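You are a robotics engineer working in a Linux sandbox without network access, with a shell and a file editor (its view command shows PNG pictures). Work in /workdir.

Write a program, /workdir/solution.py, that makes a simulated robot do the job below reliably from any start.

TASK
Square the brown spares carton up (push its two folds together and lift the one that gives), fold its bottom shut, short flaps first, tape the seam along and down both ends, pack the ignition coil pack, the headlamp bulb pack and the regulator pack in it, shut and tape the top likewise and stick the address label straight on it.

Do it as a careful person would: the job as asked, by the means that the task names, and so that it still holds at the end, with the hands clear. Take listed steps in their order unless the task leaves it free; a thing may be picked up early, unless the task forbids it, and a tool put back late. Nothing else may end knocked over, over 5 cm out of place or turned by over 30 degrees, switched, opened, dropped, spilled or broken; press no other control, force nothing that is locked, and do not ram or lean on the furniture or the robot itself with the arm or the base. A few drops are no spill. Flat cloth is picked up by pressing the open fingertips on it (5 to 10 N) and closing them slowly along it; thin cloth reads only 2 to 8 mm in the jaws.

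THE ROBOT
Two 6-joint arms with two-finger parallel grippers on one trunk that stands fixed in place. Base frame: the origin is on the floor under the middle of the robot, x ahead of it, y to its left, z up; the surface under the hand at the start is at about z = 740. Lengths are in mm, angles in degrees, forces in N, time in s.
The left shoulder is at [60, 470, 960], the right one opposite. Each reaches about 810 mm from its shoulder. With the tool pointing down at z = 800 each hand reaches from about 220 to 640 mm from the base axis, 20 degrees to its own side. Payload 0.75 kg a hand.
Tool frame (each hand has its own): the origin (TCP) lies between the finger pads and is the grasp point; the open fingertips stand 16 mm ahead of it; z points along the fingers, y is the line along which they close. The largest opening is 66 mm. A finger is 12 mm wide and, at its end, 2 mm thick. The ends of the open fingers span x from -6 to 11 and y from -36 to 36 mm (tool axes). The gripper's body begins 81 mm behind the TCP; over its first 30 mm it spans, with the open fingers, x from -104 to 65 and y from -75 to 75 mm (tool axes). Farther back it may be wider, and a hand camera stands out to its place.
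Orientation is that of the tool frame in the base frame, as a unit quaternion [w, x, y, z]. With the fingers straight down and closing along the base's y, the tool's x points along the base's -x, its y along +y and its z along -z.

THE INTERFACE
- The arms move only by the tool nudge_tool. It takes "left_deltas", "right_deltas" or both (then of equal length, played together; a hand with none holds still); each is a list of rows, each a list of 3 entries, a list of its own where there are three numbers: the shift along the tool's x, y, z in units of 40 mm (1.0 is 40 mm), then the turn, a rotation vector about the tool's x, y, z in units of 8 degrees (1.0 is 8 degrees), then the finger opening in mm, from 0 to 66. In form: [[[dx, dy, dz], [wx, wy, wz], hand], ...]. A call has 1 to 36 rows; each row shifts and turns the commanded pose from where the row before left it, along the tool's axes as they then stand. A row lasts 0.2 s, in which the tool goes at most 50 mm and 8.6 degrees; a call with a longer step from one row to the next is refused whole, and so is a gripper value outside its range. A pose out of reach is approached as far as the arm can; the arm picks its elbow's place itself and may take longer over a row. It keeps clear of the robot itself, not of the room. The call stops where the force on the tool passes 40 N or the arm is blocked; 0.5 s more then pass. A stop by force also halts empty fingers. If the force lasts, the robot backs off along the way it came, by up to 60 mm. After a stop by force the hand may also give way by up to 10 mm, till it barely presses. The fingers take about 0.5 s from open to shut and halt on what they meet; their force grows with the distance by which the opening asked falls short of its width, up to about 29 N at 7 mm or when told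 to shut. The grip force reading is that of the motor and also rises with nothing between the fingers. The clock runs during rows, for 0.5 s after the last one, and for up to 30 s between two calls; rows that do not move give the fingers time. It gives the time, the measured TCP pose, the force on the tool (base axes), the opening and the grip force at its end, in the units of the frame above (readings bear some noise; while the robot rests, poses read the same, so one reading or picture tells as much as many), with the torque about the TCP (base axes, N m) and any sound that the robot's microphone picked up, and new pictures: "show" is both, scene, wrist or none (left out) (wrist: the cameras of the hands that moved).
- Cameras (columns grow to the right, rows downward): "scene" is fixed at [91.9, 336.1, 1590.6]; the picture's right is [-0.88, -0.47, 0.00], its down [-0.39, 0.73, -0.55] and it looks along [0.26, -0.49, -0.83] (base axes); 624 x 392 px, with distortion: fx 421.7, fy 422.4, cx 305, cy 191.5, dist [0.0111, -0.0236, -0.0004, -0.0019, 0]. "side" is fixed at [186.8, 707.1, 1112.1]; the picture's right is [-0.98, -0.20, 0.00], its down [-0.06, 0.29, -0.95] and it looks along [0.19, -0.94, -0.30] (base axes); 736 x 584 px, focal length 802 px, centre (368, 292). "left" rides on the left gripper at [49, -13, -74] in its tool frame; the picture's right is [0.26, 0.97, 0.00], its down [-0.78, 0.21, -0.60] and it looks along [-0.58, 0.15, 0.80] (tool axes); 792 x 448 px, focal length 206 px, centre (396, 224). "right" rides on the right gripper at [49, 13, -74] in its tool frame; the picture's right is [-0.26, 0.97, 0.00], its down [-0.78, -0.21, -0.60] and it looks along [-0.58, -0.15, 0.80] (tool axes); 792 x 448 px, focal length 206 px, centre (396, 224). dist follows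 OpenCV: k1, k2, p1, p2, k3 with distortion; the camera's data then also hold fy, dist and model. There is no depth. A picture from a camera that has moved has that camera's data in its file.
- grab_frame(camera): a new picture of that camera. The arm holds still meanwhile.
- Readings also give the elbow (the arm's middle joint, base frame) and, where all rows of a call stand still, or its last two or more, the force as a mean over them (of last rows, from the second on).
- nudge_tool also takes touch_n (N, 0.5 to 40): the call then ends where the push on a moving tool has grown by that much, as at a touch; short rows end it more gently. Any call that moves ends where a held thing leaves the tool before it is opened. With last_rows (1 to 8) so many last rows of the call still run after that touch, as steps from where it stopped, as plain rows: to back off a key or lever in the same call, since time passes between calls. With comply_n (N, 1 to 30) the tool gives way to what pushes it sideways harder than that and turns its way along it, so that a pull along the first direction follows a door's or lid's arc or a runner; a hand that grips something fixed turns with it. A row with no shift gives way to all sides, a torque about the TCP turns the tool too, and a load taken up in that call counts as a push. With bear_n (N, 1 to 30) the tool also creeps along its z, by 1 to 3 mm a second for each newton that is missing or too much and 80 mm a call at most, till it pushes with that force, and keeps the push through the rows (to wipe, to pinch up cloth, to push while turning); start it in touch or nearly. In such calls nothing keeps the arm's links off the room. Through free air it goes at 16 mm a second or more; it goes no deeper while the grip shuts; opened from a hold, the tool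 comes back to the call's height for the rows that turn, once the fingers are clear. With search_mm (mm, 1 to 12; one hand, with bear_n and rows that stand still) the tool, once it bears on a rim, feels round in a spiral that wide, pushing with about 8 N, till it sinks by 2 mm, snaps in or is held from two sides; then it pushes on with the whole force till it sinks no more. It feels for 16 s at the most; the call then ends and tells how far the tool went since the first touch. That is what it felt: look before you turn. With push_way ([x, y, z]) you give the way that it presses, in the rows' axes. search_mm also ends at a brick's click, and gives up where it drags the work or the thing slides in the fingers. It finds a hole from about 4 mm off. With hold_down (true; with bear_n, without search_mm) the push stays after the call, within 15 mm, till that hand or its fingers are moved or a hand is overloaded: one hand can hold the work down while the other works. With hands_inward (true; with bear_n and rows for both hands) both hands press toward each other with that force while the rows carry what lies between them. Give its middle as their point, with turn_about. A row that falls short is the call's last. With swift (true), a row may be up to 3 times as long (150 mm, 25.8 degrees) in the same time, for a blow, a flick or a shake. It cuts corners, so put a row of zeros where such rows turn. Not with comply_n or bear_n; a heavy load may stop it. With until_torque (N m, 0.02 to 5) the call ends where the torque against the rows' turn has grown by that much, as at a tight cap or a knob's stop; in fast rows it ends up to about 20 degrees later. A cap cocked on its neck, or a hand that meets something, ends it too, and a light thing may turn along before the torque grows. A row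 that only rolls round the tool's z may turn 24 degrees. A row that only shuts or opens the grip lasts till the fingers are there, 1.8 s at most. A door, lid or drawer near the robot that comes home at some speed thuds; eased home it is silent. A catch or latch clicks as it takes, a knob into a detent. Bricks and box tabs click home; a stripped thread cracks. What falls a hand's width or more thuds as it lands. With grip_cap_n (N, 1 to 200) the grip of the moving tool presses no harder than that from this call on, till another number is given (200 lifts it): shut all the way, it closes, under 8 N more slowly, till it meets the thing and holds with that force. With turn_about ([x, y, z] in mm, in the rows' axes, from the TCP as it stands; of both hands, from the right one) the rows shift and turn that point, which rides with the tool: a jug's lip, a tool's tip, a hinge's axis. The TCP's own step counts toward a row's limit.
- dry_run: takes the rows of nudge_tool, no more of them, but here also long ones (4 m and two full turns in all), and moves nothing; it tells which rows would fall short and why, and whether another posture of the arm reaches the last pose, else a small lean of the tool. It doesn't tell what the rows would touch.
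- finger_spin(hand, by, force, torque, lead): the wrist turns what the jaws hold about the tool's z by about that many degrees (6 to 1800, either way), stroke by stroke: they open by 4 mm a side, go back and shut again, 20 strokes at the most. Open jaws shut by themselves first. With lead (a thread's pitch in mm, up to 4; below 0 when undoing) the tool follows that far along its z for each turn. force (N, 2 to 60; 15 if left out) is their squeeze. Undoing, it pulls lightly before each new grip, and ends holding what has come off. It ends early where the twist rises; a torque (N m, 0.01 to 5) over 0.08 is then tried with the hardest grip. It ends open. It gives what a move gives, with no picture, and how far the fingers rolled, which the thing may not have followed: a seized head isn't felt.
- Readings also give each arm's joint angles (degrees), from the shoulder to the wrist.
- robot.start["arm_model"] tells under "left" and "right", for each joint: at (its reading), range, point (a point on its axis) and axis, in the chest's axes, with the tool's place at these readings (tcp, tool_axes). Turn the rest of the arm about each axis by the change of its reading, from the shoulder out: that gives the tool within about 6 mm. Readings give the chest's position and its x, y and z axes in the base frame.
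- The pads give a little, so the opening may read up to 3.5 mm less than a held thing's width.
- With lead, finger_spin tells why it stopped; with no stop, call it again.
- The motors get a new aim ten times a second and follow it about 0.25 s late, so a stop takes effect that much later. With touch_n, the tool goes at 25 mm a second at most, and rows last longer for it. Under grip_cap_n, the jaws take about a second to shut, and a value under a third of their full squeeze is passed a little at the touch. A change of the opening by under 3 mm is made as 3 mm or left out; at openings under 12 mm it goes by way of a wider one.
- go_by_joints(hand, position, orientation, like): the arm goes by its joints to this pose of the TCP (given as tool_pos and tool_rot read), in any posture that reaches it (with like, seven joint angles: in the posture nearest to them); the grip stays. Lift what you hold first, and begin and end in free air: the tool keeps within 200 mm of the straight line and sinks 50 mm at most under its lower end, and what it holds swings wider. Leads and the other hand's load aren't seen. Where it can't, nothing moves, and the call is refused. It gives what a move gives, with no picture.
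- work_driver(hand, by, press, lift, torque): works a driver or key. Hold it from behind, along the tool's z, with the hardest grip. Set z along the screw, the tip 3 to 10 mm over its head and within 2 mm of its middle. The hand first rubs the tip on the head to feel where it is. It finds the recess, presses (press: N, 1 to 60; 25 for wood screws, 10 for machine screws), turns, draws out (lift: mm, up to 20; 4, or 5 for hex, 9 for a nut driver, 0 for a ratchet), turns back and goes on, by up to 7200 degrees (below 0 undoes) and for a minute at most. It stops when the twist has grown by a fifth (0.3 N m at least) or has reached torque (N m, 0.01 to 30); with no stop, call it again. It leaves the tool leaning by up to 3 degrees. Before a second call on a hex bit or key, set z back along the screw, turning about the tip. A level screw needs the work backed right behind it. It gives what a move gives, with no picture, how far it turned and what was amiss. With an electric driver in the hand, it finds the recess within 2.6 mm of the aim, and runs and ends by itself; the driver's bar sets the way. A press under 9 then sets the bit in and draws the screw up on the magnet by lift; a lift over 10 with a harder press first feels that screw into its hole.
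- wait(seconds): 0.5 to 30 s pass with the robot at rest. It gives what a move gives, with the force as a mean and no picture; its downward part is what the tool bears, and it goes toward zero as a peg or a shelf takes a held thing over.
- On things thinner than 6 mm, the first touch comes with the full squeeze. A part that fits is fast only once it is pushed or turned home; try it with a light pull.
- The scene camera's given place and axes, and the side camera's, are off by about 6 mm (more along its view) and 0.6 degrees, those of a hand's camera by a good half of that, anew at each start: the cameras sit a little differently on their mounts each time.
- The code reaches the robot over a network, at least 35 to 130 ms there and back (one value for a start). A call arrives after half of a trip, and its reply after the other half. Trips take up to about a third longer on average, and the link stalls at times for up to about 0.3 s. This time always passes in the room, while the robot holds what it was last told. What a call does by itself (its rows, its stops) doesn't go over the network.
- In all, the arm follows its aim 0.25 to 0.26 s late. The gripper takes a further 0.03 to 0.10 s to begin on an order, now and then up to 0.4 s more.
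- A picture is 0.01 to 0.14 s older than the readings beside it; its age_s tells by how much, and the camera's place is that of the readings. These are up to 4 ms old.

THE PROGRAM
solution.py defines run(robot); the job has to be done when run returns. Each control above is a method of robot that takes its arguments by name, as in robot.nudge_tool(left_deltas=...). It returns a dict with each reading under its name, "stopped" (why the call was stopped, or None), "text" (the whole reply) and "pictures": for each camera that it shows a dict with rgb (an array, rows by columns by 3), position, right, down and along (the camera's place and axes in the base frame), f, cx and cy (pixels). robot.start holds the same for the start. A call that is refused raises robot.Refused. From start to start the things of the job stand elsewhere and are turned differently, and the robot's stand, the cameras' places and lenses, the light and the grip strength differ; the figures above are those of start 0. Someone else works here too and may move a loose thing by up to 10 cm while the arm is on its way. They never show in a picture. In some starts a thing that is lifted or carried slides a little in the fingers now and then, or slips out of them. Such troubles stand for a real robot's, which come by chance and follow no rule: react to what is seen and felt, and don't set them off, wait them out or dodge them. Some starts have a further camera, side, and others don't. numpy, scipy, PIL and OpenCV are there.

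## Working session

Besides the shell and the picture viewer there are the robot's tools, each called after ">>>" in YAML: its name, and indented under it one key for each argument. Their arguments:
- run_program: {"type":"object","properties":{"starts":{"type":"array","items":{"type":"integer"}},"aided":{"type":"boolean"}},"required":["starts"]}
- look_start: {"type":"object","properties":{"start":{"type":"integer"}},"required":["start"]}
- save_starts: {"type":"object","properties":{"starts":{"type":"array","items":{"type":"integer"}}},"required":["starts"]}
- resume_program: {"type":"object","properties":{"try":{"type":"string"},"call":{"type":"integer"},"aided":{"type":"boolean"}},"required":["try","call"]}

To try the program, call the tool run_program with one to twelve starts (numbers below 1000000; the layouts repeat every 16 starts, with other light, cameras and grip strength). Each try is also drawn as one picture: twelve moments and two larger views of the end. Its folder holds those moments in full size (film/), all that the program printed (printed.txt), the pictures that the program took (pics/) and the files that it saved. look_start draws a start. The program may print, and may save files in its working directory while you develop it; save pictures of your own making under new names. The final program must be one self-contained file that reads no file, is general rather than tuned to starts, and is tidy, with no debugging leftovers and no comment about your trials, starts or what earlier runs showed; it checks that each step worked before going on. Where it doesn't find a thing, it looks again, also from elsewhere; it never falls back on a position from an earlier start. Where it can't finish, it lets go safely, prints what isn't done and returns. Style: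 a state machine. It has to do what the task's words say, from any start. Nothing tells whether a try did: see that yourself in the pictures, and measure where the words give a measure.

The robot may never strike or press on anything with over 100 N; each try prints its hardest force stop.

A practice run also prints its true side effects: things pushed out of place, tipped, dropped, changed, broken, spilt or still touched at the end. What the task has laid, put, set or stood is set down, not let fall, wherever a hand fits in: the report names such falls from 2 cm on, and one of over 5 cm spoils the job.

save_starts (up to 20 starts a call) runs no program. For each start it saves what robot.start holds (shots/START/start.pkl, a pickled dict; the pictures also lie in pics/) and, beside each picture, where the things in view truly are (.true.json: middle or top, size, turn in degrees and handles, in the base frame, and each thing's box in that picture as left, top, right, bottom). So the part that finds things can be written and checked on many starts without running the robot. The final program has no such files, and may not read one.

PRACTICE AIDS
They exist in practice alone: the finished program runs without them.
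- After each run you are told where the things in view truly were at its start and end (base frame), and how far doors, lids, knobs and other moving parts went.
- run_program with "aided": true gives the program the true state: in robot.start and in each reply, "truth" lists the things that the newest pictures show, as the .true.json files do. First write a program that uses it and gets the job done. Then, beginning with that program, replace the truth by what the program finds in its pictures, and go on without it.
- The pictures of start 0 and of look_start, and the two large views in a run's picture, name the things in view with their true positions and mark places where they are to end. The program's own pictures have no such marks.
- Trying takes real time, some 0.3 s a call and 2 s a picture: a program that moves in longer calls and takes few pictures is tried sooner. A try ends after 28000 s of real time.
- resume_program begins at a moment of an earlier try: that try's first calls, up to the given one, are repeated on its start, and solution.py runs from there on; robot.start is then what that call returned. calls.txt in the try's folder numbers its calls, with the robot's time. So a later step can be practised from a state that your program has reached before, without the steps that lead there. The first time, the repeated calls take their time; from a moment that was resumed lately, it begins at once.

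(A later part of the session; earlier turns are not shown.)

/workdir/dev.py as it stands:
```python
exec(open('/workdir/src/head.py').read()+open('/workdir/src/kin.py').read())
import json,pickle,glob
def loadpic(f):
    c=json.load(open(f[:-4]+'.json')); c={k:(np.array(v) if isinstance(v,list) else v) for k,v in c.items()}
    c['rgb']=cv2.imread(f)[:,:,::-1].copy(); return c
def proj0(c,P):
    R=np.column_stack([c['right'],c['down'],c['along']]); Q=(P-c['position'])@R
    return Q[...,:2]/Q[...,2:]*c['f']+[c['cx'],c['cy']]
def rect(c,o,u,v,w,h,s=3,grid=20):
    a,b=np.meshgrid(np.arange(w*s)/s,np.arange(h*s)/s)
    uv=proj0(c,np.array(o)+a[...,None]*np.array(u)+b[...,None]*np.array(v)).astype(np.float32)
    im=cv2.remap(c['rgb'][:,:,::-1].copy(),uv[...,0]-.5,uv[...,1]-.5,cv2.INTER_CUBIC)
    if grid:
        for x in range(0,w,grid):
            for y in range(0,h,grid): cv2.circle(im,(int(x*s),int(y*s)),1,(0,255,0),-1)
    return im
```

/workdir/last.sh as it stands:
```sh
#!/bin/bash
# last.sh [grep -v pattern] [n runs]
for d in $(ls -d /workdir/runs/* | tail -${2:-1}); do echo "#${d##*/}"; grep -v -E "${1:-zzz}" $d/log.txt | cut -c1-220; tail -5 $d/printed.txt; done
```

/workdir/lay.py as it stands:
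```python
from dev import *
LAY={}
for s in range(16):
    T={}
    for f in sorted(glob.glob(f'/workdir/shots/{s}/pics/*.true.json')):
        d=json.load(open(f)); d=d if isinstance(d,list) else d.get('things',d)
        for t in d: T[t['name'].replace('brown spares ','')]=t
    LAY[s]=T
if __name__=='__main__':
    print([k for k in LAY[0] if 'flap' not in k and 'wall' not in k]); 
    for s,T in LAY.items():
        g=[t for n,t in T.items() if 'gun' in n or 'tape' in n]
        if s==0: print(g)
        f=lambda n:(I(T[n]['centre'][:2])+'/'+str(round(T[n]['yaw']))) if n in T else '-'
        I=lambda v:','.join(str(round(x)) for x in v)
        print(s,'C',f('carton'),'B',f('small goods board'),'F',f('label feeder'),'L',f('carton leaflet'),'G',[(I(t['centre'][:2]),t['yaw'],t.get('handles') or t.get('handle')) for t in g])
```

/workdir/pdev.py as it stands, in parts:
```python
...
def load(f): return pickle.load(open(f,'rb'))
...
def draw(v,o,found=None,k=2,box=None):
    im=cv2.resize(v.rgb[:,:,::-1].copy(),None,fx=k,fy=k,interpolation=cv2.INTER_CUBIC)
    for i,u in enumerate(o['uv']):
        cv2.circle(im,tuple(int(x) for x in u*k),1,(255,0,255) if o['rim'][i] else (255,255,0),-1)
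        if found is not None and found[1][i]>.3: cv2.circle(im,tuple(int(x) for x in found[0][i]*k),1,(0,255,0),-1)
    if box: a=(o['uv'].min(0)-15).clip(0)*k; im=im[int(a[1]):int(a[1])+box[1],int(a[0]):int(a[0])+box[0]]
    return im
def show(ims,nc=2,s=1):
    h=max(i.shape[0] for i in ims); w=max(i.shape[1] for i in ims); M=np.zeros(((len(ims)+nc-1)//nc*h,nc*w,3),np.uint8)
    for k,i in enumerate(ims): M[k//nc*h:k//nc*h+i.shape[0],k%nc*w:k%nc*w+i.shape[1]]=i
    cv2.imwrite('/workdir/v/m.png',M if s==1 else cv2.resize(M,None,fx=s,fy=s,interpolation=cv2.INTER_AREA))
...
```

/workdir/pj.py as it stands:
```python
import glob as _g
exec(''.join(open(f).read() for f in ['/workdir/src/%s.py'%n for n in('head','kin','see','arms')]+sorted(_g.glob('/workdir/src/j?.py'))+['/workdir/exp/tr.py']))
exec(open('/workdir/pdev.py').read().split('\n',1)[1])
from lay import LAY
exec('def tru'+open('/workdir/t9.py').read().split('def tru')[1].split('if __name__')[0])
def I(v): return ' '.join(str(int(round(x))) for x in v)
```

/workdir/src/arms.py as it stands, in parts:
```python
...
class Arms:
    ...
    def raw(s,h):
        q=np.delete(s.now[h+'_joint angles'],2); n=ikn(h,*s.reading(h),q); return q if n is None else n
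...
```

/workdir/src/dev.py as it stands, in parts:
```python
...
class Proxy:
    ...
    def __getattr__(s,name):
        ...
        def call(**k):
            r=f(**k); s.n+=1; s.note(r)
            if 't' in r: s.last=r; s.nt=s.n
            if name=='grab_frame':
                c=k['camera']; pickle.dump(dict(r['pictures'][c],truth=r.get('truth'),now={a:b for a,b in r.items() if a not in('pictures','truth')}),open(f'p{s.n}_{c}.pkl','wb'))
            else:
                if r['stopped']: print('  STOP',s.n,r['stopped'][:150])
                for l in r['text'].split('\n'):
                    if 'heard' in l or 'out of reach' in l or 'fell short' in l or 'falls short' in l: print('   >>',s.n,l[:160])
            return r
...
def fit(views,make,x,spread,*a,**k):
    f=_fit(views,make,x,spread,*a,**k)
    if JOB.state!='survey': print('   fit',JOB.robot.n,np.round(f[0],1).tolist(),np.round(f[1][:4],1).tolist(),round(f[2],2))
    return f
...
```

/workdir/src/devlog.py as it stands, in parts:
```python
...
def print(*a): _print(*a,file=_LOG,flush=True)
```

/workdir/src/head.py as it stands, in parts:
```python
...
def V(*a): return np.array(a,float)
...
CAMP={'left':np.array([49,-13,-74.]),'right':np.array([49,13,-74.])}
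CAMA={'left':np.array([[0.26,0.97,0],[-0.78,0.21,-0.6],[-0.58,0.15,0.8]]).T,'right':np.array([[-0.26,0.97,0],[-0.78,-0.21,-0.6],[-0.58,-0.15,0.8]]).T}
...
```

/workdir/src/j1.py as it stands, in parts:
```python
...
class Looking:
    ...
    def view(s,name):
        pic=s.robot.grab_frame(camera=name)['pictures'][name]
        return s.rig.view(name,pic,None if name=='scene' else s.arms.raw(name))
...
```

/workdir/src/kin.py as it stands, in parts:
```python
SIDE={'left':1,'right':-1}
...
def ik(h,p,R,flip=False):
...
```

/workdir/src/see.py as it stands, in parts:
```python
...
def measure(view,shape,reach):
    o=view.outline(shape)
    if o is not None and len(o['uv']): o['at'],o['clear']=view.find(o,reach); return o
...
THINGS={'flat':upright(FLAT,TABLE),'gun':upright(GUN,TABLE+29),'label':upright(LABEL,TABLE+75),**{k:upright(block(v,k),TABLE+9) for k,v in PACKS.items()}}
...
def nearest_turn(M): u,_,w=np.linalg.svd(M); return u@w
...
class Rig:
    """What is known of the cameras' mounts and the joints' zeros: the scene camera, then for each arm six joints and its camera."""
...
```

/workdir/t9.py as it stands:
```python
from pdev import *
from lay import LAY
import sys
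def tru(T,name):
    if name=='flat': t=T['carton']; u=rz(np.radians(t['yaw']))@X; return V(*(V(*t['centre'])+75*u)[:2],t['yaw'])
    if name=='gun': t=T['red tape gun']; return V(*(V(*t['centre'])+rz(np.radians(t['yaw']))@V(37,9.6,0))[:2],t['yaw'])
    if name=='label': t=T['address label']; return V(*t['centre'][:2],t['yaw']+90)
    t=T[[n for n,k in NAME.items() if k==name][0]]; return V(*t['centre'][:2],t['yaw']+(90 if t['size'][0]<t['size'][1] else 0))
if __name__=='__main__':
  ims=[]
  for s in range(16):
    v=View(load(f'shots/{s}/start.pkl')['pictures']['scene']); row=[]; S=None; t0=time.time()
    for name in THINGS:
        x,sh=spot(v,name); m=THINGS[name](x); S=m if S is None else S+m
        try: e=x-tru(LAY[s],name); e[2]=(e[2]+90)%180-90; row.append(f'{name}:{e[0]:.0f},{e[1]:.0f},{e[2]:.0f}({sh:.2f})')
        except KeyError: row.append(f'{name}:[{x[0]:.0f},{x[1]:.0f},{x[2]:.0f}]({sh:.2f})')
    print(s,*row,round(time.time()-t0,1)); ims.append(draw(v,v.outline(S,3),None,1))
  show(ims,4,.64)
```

>>> run_program:
  starts: [1,10]
  aided: true

```text
start 1: the program ran to its end; ended at 289 s after 166 calls; force stops 0; side effects: none; picture: runs/063_start1/film.png
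truly, at the start (base frame, mm): brown spares carton middle [440.0, -147.0, 742.0], turned -103.0 degrees; ignition coil pack middle [372.0, 278.0, 770.0], turned -84.0 degrees; brown spares carton inside top [397.0, -137.0, 818.0], turned -103.0 degrees; headlamp bulb pack middle [339.0, 166.0, 771.0], turned -84.0 degrees; regulator pack middle [429.0, 176.0, 767.0], turned -84.0 degrees; address label middle [546.0, 183.0, 815.0], turned -94.0 degrees; brown spares carton left bottom flap middle [365.0, -93.0, 748.0], turned to 0.0 degrees (shut 90.0, open 0.0); brown spares carton front bottom flap middle [354.0, -127.0, 742.0], turned to 0.0 degrees (shut 90.0, open 0.0); brown spares carton left wall middle [448.0, -112.0, 748.0], turned to 2.0 degrees (shut 90.0, open 0.0); brown spares carton back bottom flap middle [321.0, -273.0, 751.0], turned to 0.0 degrees (shut 90.0, open 0.0); small goods board middle [379.0, 210.0, 744.0], turned -84.0 degrees; brown spares carton back wall middle [407.0, -293.0, 751.0], turned to 178.0 degrees (shut 90.0, open 0.0); brown spares carton left top flap middle [531.0, -131.0, 748.0], turned to 0.0 degrees (shut 90.0, open 0.0); brown spares carton front top flap middle [527.0, -166.0, 742.0], turned to 0.0 degrees (shut 90.0, open 0.0); brown spares carton back top flap middle [494.0, -312.0, 751.0], turned to 0.0 degrees (shut 90.0, open 0.0); label feeder middle [571.0, 181.0, 777.0], turned -94.0 degrees
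truly, at the end (base frame, mm): brown spares carton middle [427.0, -166.0, 742.0], turned -100.0 degrees; ignition coil pack middle [372.0, 278.0, 770.0], turned -84.0 degrees; brown spares carton inside top [383.0, -158.0, 818.0], turned -100.0 degrees; headlamp bulb pack middle [339.0, 166.0, 771.0], turned -84.0 degrees; regulator pack middle [429.0, 176.0, 767.0], turned -84.0 degrees; address label middle [546.0, 183.0, 815.0], turned -94.0 degrees; brown spares carton back wall middle [424.0, -181.0, 895.0], turned to 95.8 degrees (shut 90.0, open 0.0); brown spares carton back top flap middle [511.0, -196.0, 895.0], turned to 0.0 degrees (shut 90.0, open 0.0); brown spares carton right wall middle [406.0, -284.0, 818.0], turned to 84.2 degrees (shut 90.0, open 0.0); brown spares carton back bottom flap middle [336.0, -165.0, 895.0], turned to 0.0 degrees (shut 90.0, open 0.0); brown spares carton right top flap middle [489.0, -298.0, 818.0], turned to -0.0 degrees (shut 90.0, open 0.0); brown spares carton right bottom flap middle [322.0, -269.0, 818.0], turned to -0.0 degrees (shut 90.0, open 0.0); brown spares carton left bottom flap middle [361.0, -48.0, 819.0], turned to 0.0 degrees (shut 90.0, open 0.0); brown spares carton left wall middle [445.0, -63.0, 819.0], turned to 84.2 degrees (shut 90.0, open 0.0); brown spares carton front top flap middle [514.0, -182.0, 742.0], turned to 0.2 degrees (shut 90.0, open 0.0); brown spares carton front bottom flap middle [339.0, -150.0, 742.0], turned to 0.0 degrees (shut 90.0, open 0.0)
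truly, parts that move: brown spares carton left bottom flap turns from 90 (shut) to 0 (open) degrees: 0 at the start, 0 to 0 on the way, 0 at the end; brown spares carton front bottom flap turns from 90 (shut) to 0 (open) degrees: 0 at the start, 0 to 0 on the way, 0 at the end; brown spares carton left wall turns from 90 (shut) to 0 (open) degrees: 2 at the start, 2 to 135 on the way, 84.2 at the end; brown spares carton back bottom flap turns from 90 (shut) to 0 (open) degrees: 0 at the start, 0 to 0 on the way, 0 at the end; brown spares carton back wall turns from 90 (shut) to 0 (open) degrees: 178 at the start, 45 to 178 on the way, 95.8 at the end; brown spares carton left top flap turns from 90 (shut) to 0 (open) degrees: 0 at the start, 0 to 0 on the way, 0 at the end; brown spares carton front top flap turns from 90 (shut) to 0 (open) degrees: 0 at the start, 0 to 0.2 on the way, 0.2 at the end; brown spares carton back top flap turns from 90 (shut) to 0 (open) degrees: 0 at the start, 0 to 0 on the way, 0 at the end

start 10: the program ran to its end; ended at 141 s after 70 calls; force stops 0; side effects: none; picture: runs/063_start10/film.png
truly, at the start (base frame, mm): brown spares carton middle [472.0, -208.0, 742.0], turned -94.0 degrees; ignition coil pack middle [372.0, 110.0, 770.0], turned -75.0 degrees; brown spares carton inside top [428.0, -205.0, 818.0], turned -94.0 degrees; headlamp bulb pack middle [356.0, -6.0, 771.0], turned -75.0 degrees; regulator pack middle [443.0, 17.0, 767.0], turned -75.0 degrees; address label middle [567.0, 110.0, 815.0], turned -80.0 degrees; brown spares carton back bottom flap middle [374.0, -352.0, 751.0], turned to 0.0 degrees (shut 90.0, open 0.0); small goods board middle [389.0, 44.0, 744.0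], turned -75.0 degrees; brown spares carton front bottom flap middle [384.0, -202.0, 742.0], turned to 0.0 degrees (shut 90.0, open 0.0); brown spares carton back wall middle [463.0, -358.0, 751.0], turned to 178.0 degrees (shut 90.0, open 0.0); brown spares carton left bottom flap middle [390.0, -168.0, 748.0], turned to 0.0 degrees (shut 90.0, open 0.0); brown spares carton left wall middle [475.0, -173.0, 748.0], turned to 2.0 degrees (shut 90.0, open 0.0); brown spares carton back top flap middle [551.0, -364.0, 751.0], turned to 0.0 degrees (shut 90.0, open 0.0); brown spares carton front top flap middle [561.0, -214.0, 742.0], turned to 0.0 degrees (shut 90.0, open 0.0); brown spares carton left top flap middle [559.0, -179.0, 748.0], turned to 0.0 degrees (shut 90.0, open 0.0); label feeder middle [593.0, 115.0, 777.0], turned -80.0 degrees
truly, at the end (base frame, mm): brown spares carton middle [373.0, -208.0, 742.0], turned -89.0 degrees; ignition coil pack middle [373.0, 110.0, 770.0], turned -75.0 degrees; brown spares carton inside top [328.0, -209.0, 818.0], turned -89.0 degrees; headlamp bulb pack middle [366.0, 35.0, 771.0], turned -78.0 degrees; regulator pack middle [443.0, 17.0, 767.0], turned -75.0 degrees; address label middle [567.0, 110.0, 815.0], turned -80.0 degrees; brown spares carton back wall middle [375.0, -358.0, 751.0], turned to 178.0 degrees (shut 90.0, open 0.0); brown spares carton back top flap middle [464.0, -356.0, 751.0], turned to 0.0 degrees (shut 90.0, open 0.0); brown spares carton back bottom flap middle [287.0, -360.0, 751.0], turned to 0.0 degrees (shut 90.0, open 0.0); brown spares carton front top flap middle [461.0, -206.0, 742.0], turned to 0.0 degrees (shut 90.0, open 0.0); small goods board middle [390.0, 44.0,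 744.0], turned -75.0 degrees; brown spares carton front bottom flap middle [284.0, -210.0, 742.0], turned to 0.0 degrees (shut 90.0, open 0.0); brown spares carton left wall middle [372.0, -173.0, 748.0], turned to 2.0 degrees (shut 90.0, open 0.0); brown spares carton left bottom flap middle [287.0, -174.0, 748.0], turned to 0.0 degrees (shut 90.0, open 0.0); red tape gun middle [489.0, -569.0, 769.0], turned 11.0 degrees; brown spares carton left top flap middle [457.0, -171.0, 748.0], turned to 0.0 degrees (shut 90.0, open 0.0)
truly, parts that move: brown spares carton back bottom flap turns from 90 (shut) to 0 (open) degrees: 0 at the start, 0 to 0 on the way, 0 at the end; brown spares carton front bottom flap turns from 90 (shut) to 0 (open) degrees: 0 at the start, 0 to 0 on the way, 0 at the end; brown spares carton back wall turns from 90 (shut) to 0 (open) degrees: 178 at the start, 178 to 178 on the way, 178 at the end; brown spares carton left bottom flap turns from 90 (shut) to 0 (open) degrees: 0 at the start, 0 to 0 on the way, 0 at the end; brown spares carton left wall turns from 90 (shut) to 0 (open) degrees: 2 at the start, 2 to 2 on the way, 2 at the end; brown spares carton back top flap turns from 90 (shut) to 0 (open) degrees: 0 at the start, 0 to 0 on the way, 0 at the end; brown spares carton front top flap turns from 90 (shut) to 0 (open) degrees: 0 at the start, 0 to 0 on the way, 0 at the end; brown spares carton left top flap turns from 90 (shut) to 0 (open) degrees: 0 at the start, 0 to 0 on the way, 0 at the end
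```

```bash
cd /workdir; ./last.sh zzz 2
```

```text
#063_start1
== survey call 0 t=0 real=0
   cal flat:427 -216 -101 gun:541 -471 21 label:550 186 -4 1:376 280 7 2:345 168 -83 3:434 178 -83 | 84 61 86 83 68 69 71 48 62 77 73 | q 1 0 0 -2 -2 2 , 1 0 0 -1 -2 0
== draw_near call 16 t=42 real=48
   fit 22 [430.3, -215.2, -102.9] [0.2, 0.2, 0.1] 0.72
   T  c 424 -220 746 l -103/0 hz 0.00 th 2 B 0/0/0/- T 0/0/0/- | l e 3 0 -1 f 0 1 0 g66 r e -2 2 -1 f 1 -1 1 g66
== square call 25 t=68 real=67
   fit 30 [426.7, -215.1, -99.6] [0.8, 0.3, 0.2] 0.39
   fit 30 [431.9, -218.2, -102.2] [0.4, 0.2, 0.2] 0.48
== draw_near call 27 t=72 real=72
   fit 34 [430.5, -215.1, -102.9] [0.2, 0.2, 0.1] 0.72
   T  c 423 -220 746 l -103/0 hz 0.00 th 2 B 0/0/0/- T 0/0/0/- | l e 0 1 -5 f 0 0 1 g66 r e -2 3 -3 f 1 -1 2 g66
== square call 37 t=87 real=84
   fit 42 [425.5, -215.3, -99.6] [0.7, 0.3, 0.3] 0.42
   fit 42 [429.6, -217.3, -102.6] [0.3, 0.2, 0.1] 0.48
== draw_near call 39 t=90 real=88
   fit 46 [429.9, -215.8, -102.7] [0.2, 0.2, 0.1] 0.69
   T  c 423 -220 746 l -103/0 hz -0.00 th 2 B 0/0/0/- T 0/0/0/- | l e -1 1 -3 f 0 -1 0 g66 r e -2 3 -3 f 0 -1 3 g66
== square call 49 t=105 real=100
   fit 54 [425.1, -214.8, -99.1] [0.6, 0.2, 0.2] 0.42
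   fit 54 [428.3, -216.4, -100.7] [0.6, 0.2, 0.1] 0.53
== draw_near call 51 t=109 real=105
   fit 58 [430.0, -215.2, -102.7] [0.2, 0.2, 0.1] 0.73
   T  c 423 -221 746 l -102/0 hz -0.00 th 2 B 0/0/0/- T 0/0/0/- | l e -1 0 -1 f 1 -2 0 g66 r e -2 2 -3 f 0 -1 3 g66
== square call 61 t=124 real=117
   fit 66 [425.1, -216.2, -99.6] [0.6, 0.2, 0.2] 0.43
   fit 66 [428.0, -218.2, -101.5] [0.5, 0.2, 0.2] 0.54
== draw_near call 63 t=127 real=121
   fit 70 [429.2, -215.8, -102.7] [0.2, 0.2, 0.1] 0.72
   T  c 422 -221 746 l -102/0 hz -0.00 th 2 B 0/0/0/- T 0/0/0/- | l e 0 -1 -3 f -1 2 1 g66 r e -2 2 -2 f 0 -1 2 g66
== square call 73 t=142 real=134
   fit 78 [424.5, -216.8, -99.3] [0.7, 0.2, 0.2] 0.42
   fit 78 [429.6, -219.2, -101.6] [0.4, 0.2, 0.1] 0.5
== draw_near call 75 t=145 real=139
   fit 82 [428.1, -216.3, -102.2] [0.2, 0.2, 0.1] 0.73
   T  c 422 -221 746 l -102/0 hz -0.00 th 2 B 0/0/0/- T 0/0/0/- | l e 0 1 -2 f -1 1 0 g66 r e -2 3 -2 f 0 -1 2 g66
== square call 85 t=160 real=151
   fit 90 [424.8, -217.4, -99.7] [0.6, 0.2, 0.2] 0.47
   fit 90 [428.8, -219.2, -101.6] [0.4, 0.2, 0.1] 0.52
== draw_near call 87 t=164 real=156
   fit 94 [429.0, -216.6, -102.3] [0.2, 0.2, 0.1] 0.73
   T  c 422 -222 746 l -102/0 hz 0.00 th 2 B 0/0/0/- T 0/0/0/- | l e -2 1 -3 f 0 0 1 g66 r e -1 2 -4 f 0 -1 4 g66
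== square call 97 t=178 real=168
   fit 102 [423.8, -217.2, -99.0] [0.5, 0.2, 0.2] 0.48
   fit 102 [427.4, -219.5, -101.2] [0.4, 0.2, 0.1] 0.54
== draw_near call 99 t=182 real=172
   fit 106 [428.7, -217.0, -101.5] [0.2, 0.1, 0.1] 0.71
   T  c 422 -222 746 l -101/0 hz -0.00 th 2 B 0/0/0/- T 0/0/0/- | l e -1 0 -3 f 0 -1 0 g66 r e -2 3 -3 f 0 -1 3 g66
== square call 109 t=196 real=184
   fit 114 [424.7, -217.4, -98.9] [0.6, 0.2, 0.2] 0.45
   fit 114 [428.7, -219.8, -101.0] [0.4, 0.2, 0.1] 0.53
== draw_near call 111 t=200 real=189
   fit 118 [428.6, -217.4, -101.6] [0.2, 0.2, 0.1] 0.7
   T  c 422 -222 746 l -101/0 hz -0.00 th 2 B 0/0/0/- T 0/0/0/- | l e -1 0 -2 f 0 0 0 g66 r e -1 2 -3 f -1 -1 3 g66
== square call 121 t=214 real=201
   fit 126 [424.1, -218.1, -98.8] [0.6, 0.2, 0.2] 0.43
   fit 126 [429.3, -220.4, -100.7] [0.4, 0.2, 0.1] 0.5
== draw_near call 123 t=218 real=206
   fit 130 [428.6, -217.4, -101.5] [0.2, 0.2, 0.1] 0.7
   T  c 422 -222 746 l -101/0 hz 0.00 th 2 B 0/0/0/- T 0/0/0/- | l e 0 2 -2 f 1 -1 0 g66 r e -1 2 -4 f 0 -1 4 g66
== square call 133 t=232 real=218
   fit 138 [424.0, -218.3, -98.7] [0.6, 0.2, 0.2] 0.45
   fit 138 [428.4, -220.4, -100.7] [0.4, 0.2, 0.1] 0.52
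== draw_near call 135 t=236 real=222
   fit 142 [428.2, -218.0, -101.4] [0.2, 0.2, 0.1] 0.69
   T  c 421 -222 746 l -101/0 hz 0.00 th 2 B 0/0/0/- T 0/0/0/- | l e -2 0 -3 f -1 1 1 g66 r e -3 2 -2 f 0 -1 2 g66
== square call 145 t=250 real=235
   fit 150 [424.1, -218.4, -98.6] [0.6, 0.2, 0.2] 0.49
   fit 150 [427.4, -220.1, -99.9] [0.5, 0.2, 0.1] 0.51
gave 14 6.568394456298051
   T  c 419 -217 775 l -99/-0 hz -0.00 th 25 B 0/0/0/0 T 0/0/0/- | l e 0 -2 0 f -3 -12 0 g0 r e 3 -2 1 f 2 15 -5 g66
   T  c 423 -192 810 l -100/-0 hz 0.00 th 61 B 0/0/0/0 T 0/0/0/- | l e 1 -1 -1 f 0 -8 -1 g0 r e 1 2 0 f 0 5 -2 g66
   T  c 429 -154 820 l -100/-1 hz -0.00 th 95 B 0/0/0/0 T 0/0/0/- | l e 2 0 -1 f -1 -4 -3 g0 r e 1 -3 -1 f 1 6 -3 g66
span 88.97903862980525
   T  c 441 -108 797 l -100/0 hz -0.00 th 135 B 0/0/0/0 T 0/0/0/- | l e -2 -1 -1 f 1 -1 0 g66 r e 5 -7 6 f 2 8 -15 g66
   T  c 425 -173 819 l -100/-0 hz 0.00 th 84 B 0/0/0/0 T 0/0/0/- | l e -2 -1 -1 f 1 -2 0 g66 r e 1 -2 0 f 0 2 0 g66
== upend call 165 t=289 real=281
== end call 166 t=289 real=281
#063_start10
== survey call 0 t=0 real=0
   cal flat:469 -288 -94 gun:525 -556 12 label:569 107 10 1:374 106 15 2:358 -9 -76 3:445 14 -75 | 83 78 62 88 66 72 49 81 50 93 64 | q -1 0 0 3 -2 -1 , 2 0 0 -6 0 -1
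== draw_near call 16 t=38 real=46
   fit 22 [467.7, -285.5, -94.5] [0.3, 0.1, 0.1] 0.62
   T  c 387 -286 746 l -89/0 hz -0.00 th 2 B 0/0/0/- T 0/0/0/- | l e 2 -1 0 f 0 0 0 g66 r e -2 0 0 f 0 0 1 g66
== square call 25 t=66 real=68
   fit 30 [389.5, -292.3, -89.0] [0.5, 0.2, 0.1] 0.44
   fit 30 [389.5, -292.3, -89.0] [0.5, 0.2, 0.1] 0.43
== draw_near call 27 t=69 real=74
   fit 34 [388.7, -288.4, -89.8] [0.3, 0.2, 0.1] 0.65
   T  c 378 -288 746 l -89/0 hz 0.00 th 2 B 0/0/0/- T 0/0/0/- | l e -1 2 -2 f 0 0 0 g66 r e -1 2 -2 f -1 -2 4 g66
== square call 37 t=84 real=87
   fit 42 [380.7, -294.2, -88.8] [0.4, 0.2, 0.1] 0.5
   fit 42 [380.7, -294.2, -88.8] [0.4, 0.2, 0.1] 0.5
== draw_near call 39 t=87 real=92
   fit 46 [380.2, -290.9, -89.6] [0.3, 0.2, 0.1] 0.64
   T  c 376 -290 746 l -89/0 hz 0.00 th 2 B 0/0/0/- T 0/0/0/- | l e 0 1 -3 f -1 1 1 g66 r e -1 -1 -3 f -2 0 6 g66
== square call 49 t=101 real=104
   fit 54 [378.3, -295.2, -88.4] [0.4, 0.2, 0.1] 0.48
   fit 54 [378.3, -295.1, -88.4] [0.4, 0.2, 0.1] 0.48
gave 14 47.304904333752575
   T  c 374 -283 746 l -89/0 hz 0.00 th 2 B 0/0/0/- T 0/0/0/- | l e -19 -21 6 f 0 -2 3 g0 r e -5 20 -1 f 0 0 2 g66
   T  c 374 -283 746 l -89/0 hz 0.00 th 2 B 0/0/0/- T 0/0/0/- | l e -14 -21 23 f 4 -4 -10 g0 r e -3 10 -1 f 0 0 2 g66
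   T  c 374 -283 746 l -89/0 hz 0.00 th 2 B 0/0/0/- T 0/0/0/- | l e -10 -23 41 f 5 -4 -18 g0 r e -1 5 -3 f -2 0 5 g66
span 139.59517550181832
   T  c 374 -283 746 l -89/0 hz 0.00 th 2 B 0/0/0/- T 0/0/0/- | l e -3 2 -3 f -1 1 1 g66 r e -5 -2 -12 f -3 -3 7 g66
   T  c 374 -283 746 l -89/0 hz 0.00 th 2 B 0/0/0/- T 0/0/0/- | l e -3 2 -3 f 0 0 1 g66 r e 1 0 -2 f -3 -1 4 g66
== upend call 69 t=140 real=140
== end call 70 t=140 real=140
```

```bash
cd /workdir; ls runs/063_start10/film | tr '\n' ' '; ls runs/063_start10/*.pkl | xargs -n1 basename | tr '\n' ' '; python3 - <<'E'
from pj import *
ims=[]
for f in ['p64_scene','p52_scene']:
    import glob
for f in sorted(glob.glob('runs/063_start10/p*_scene.pkl'),key=lambda f:int(f.split('/p')[1].split('_')[0]))[-7:-3]:
    ims.append(cv2.resize(load(f)['rgb'][100:330,250:560,::-1],None,fx=2,fy=2,interpolation=cv2.INTER_CUBIC)); print(f)
im=load('shots/0/start.pkl')['pictures']['side']['rgb'][:280,:520,::-1]; ims.append(cv2.resize(np.clip(im*2.2,0,255).astype(np.uint8),None,fx=1.19,fy=1.19))
show(ims[1:],2)
E
```

```text
00_0s.png 01_15s.png 02_32s.png 03_55s.png 04_69s.png 05_75s.png 06_87s.png 07_92s.png 08_105s.png 09_121s.png 10_135s.png 11_141s.png job.pkl p10_left.pkl p11_right.pkl p13_left.pkl p14_right.pkl p17_left.pkl p18_right.pkl p20_scene.pkl p21_left.pkl p22_right.pkl p26_scene.pkl p28_scene.pkl p29_left.pkl p2_scene.pkl p30_right.pkl p32_scene.pkl p33_left.pkl p34_right.pkl p38_scene.pkl p40_scene.pkl p41_left.pkl p42_right.pkl p44_scene.pkl p45_left.pkl p46_right.pkl p4_left.pkl p50_scene.pkl p52_scene.pkl p53_left.pkl p54_right.pkl p5_right.pkl p60_scene.pkl p62_scene.pkl p64_scene.pkl p68_scene.pkl p70_scene.pkl p7_left.pkl p8_right.pkl runs/063_start10/p50_scene.pkl
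runs/063_start10/p52_scene.pkl
runs/063_start10/p60_scene.pkl
runs/063_start10/p62_scene.pkl
```

View /workdir/v/m.png

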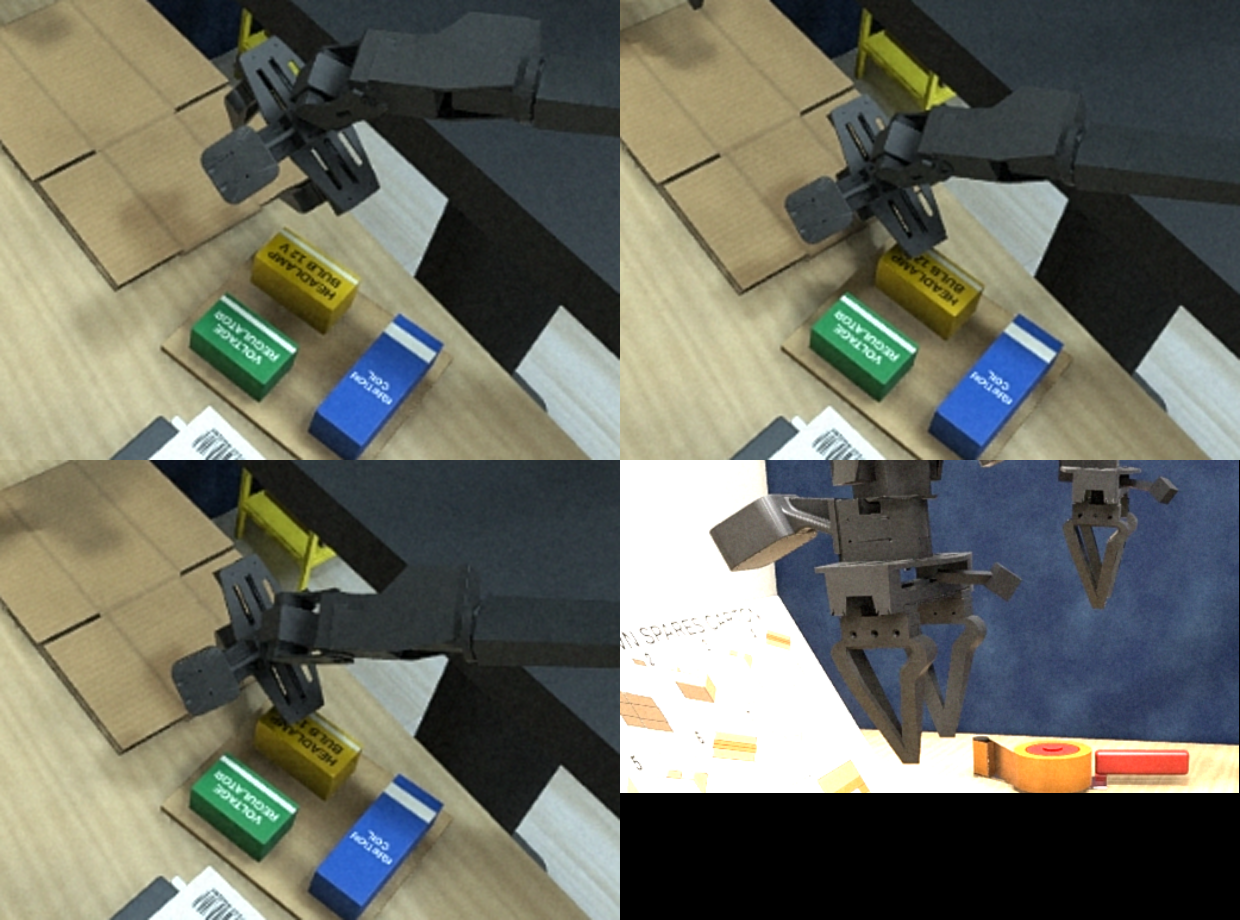

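```bash
cd /workdir; cat >> pj.py <<'E'
def jobstate(run,i=-1):
    d=load(f'runs/{run}/job.pkl'); j,a,r,n,T,_=pickle.loads(list(d.values())[i]); rig=Rig(); rig.__dict__.update(r); return j,a,rig,T
def pview(run,n,rig):
    f=_g.glob(f'runs/{run}/p{n}_*.pkl')[0]; cam=f.split('_')[-1][:-4]; d=load(f)
    return rig.view(cam,d,d['q'].get(cam) if 'q' in d else None),d
E
python3 - <<'E'
s=open('/workdir/src/dev.py').read()
s=s.replace("now={a:b for a,b in r.items() if a not in('pictures','truth')})","q={h:JOB.arms.raw(h) for h in SIDE})")
open('/workdir/src/dev.py','w').write(s)
E
grep -n -m3 -A1 "" runs/063_start1/calls.txt | cut -c1-300 | head; ls runs/063_start1/pics | head -5; cat runs/063_start1/pics/$(ls runs/063_start1/pics | grep left.json | head -1)
```

```text
1:1 6.0 s nudge_tool
2:2 6.1 s grab_frame
3:3 13.8 s nudge_tool
4-4 13.8 s grab_frame
000_left.json
000_left.png
000_right.json
000_right.png
000_scene.json
{"position": [281.9, 115.8, 1120.5], "right": [-0.2512, 0.9677, 0.02], "down": [0.7844, 0.1914, 0.5898], "along": [0.567, 0.1639, -0.8072], "f": 206.5, "cx": 396.0, "cy": 224.0, "age_s": 0.018}
```

```bash
cd /workdir; cat > o2.py <<'E'
from pj import *
run='063_start1'; j,a,rig,T=jobstate(run,1)
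def pv(n):
    f=glob.glob(f'runs/{run}/p{n}_*.pkl')[0]; cam=f.split('_')[-1][:-4]; d=load(f)
    if cam=='scene': return rig.view(cam,d)
    R=nearest_turn(np.column_stack([d['right'],d['down'],d['along']]))@nearest_turn(CAMA[cam]).T
    return rig.view(cam,d,ik(cam,V(*d['position'])-R@CAMP[cam],R))
x=j['places']['flat']; print(x,rig.fix); ims=[]
for n in(2,20,21,22,29,30):
    v=pv(n); f=fit([v],THINGS['flat'],x,(8,8,5)); print(n,v.name,f); o=measure(v,THINGS['flat'](x),5); ims.append(draw(v,o,(o['at'],o['clear']),1))
show(ims,2)
E
python3 o2.py
```

```text
[ 427.1 -216.2 -101.2] [ 16.2 -13.7 -10.7  -0.1   0.1  -0.6   0.6   0.4  -0.2  -1.9  -1.8   2.4  -0.4  -5.3  -3.3   0.    0.1   0.1   1.1   0.4  -0.5  -1.   -1.7  -0.5   3.   -0.3
  -0.2   0.   -0.1  -0.2]
2 scene (array([ 428.2, -217.1, -102.6]), array([0.7, 0.7, 0.3]), np.float64(0.9251039448062988))
20 scene (array([ 428.3, -217.3, -102.5]), array([0.7, 0.8, 0.3]), np.float64(0.9278723817752546))
21 left (array([ 431.1, -214.8, -102.9]), array([0.2, 0.2, 0.2]), np.float64(0.8445458564888779))
22 right (array([ 429.8, -214.9, -101.7]), array([0.5, 0.2, 0.3]), np.float64(0.47337814815241935))
29 left (array([ 424.8, -214.5, -100.5]), array([1. , 0.5, 0.3]), np.float64(0.35993533013583895))
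30 right (array([ 426.5, -217. , -100.6]), array([0.6, 0.2, 0.2]), np.float64(0.6759083908134037))
```

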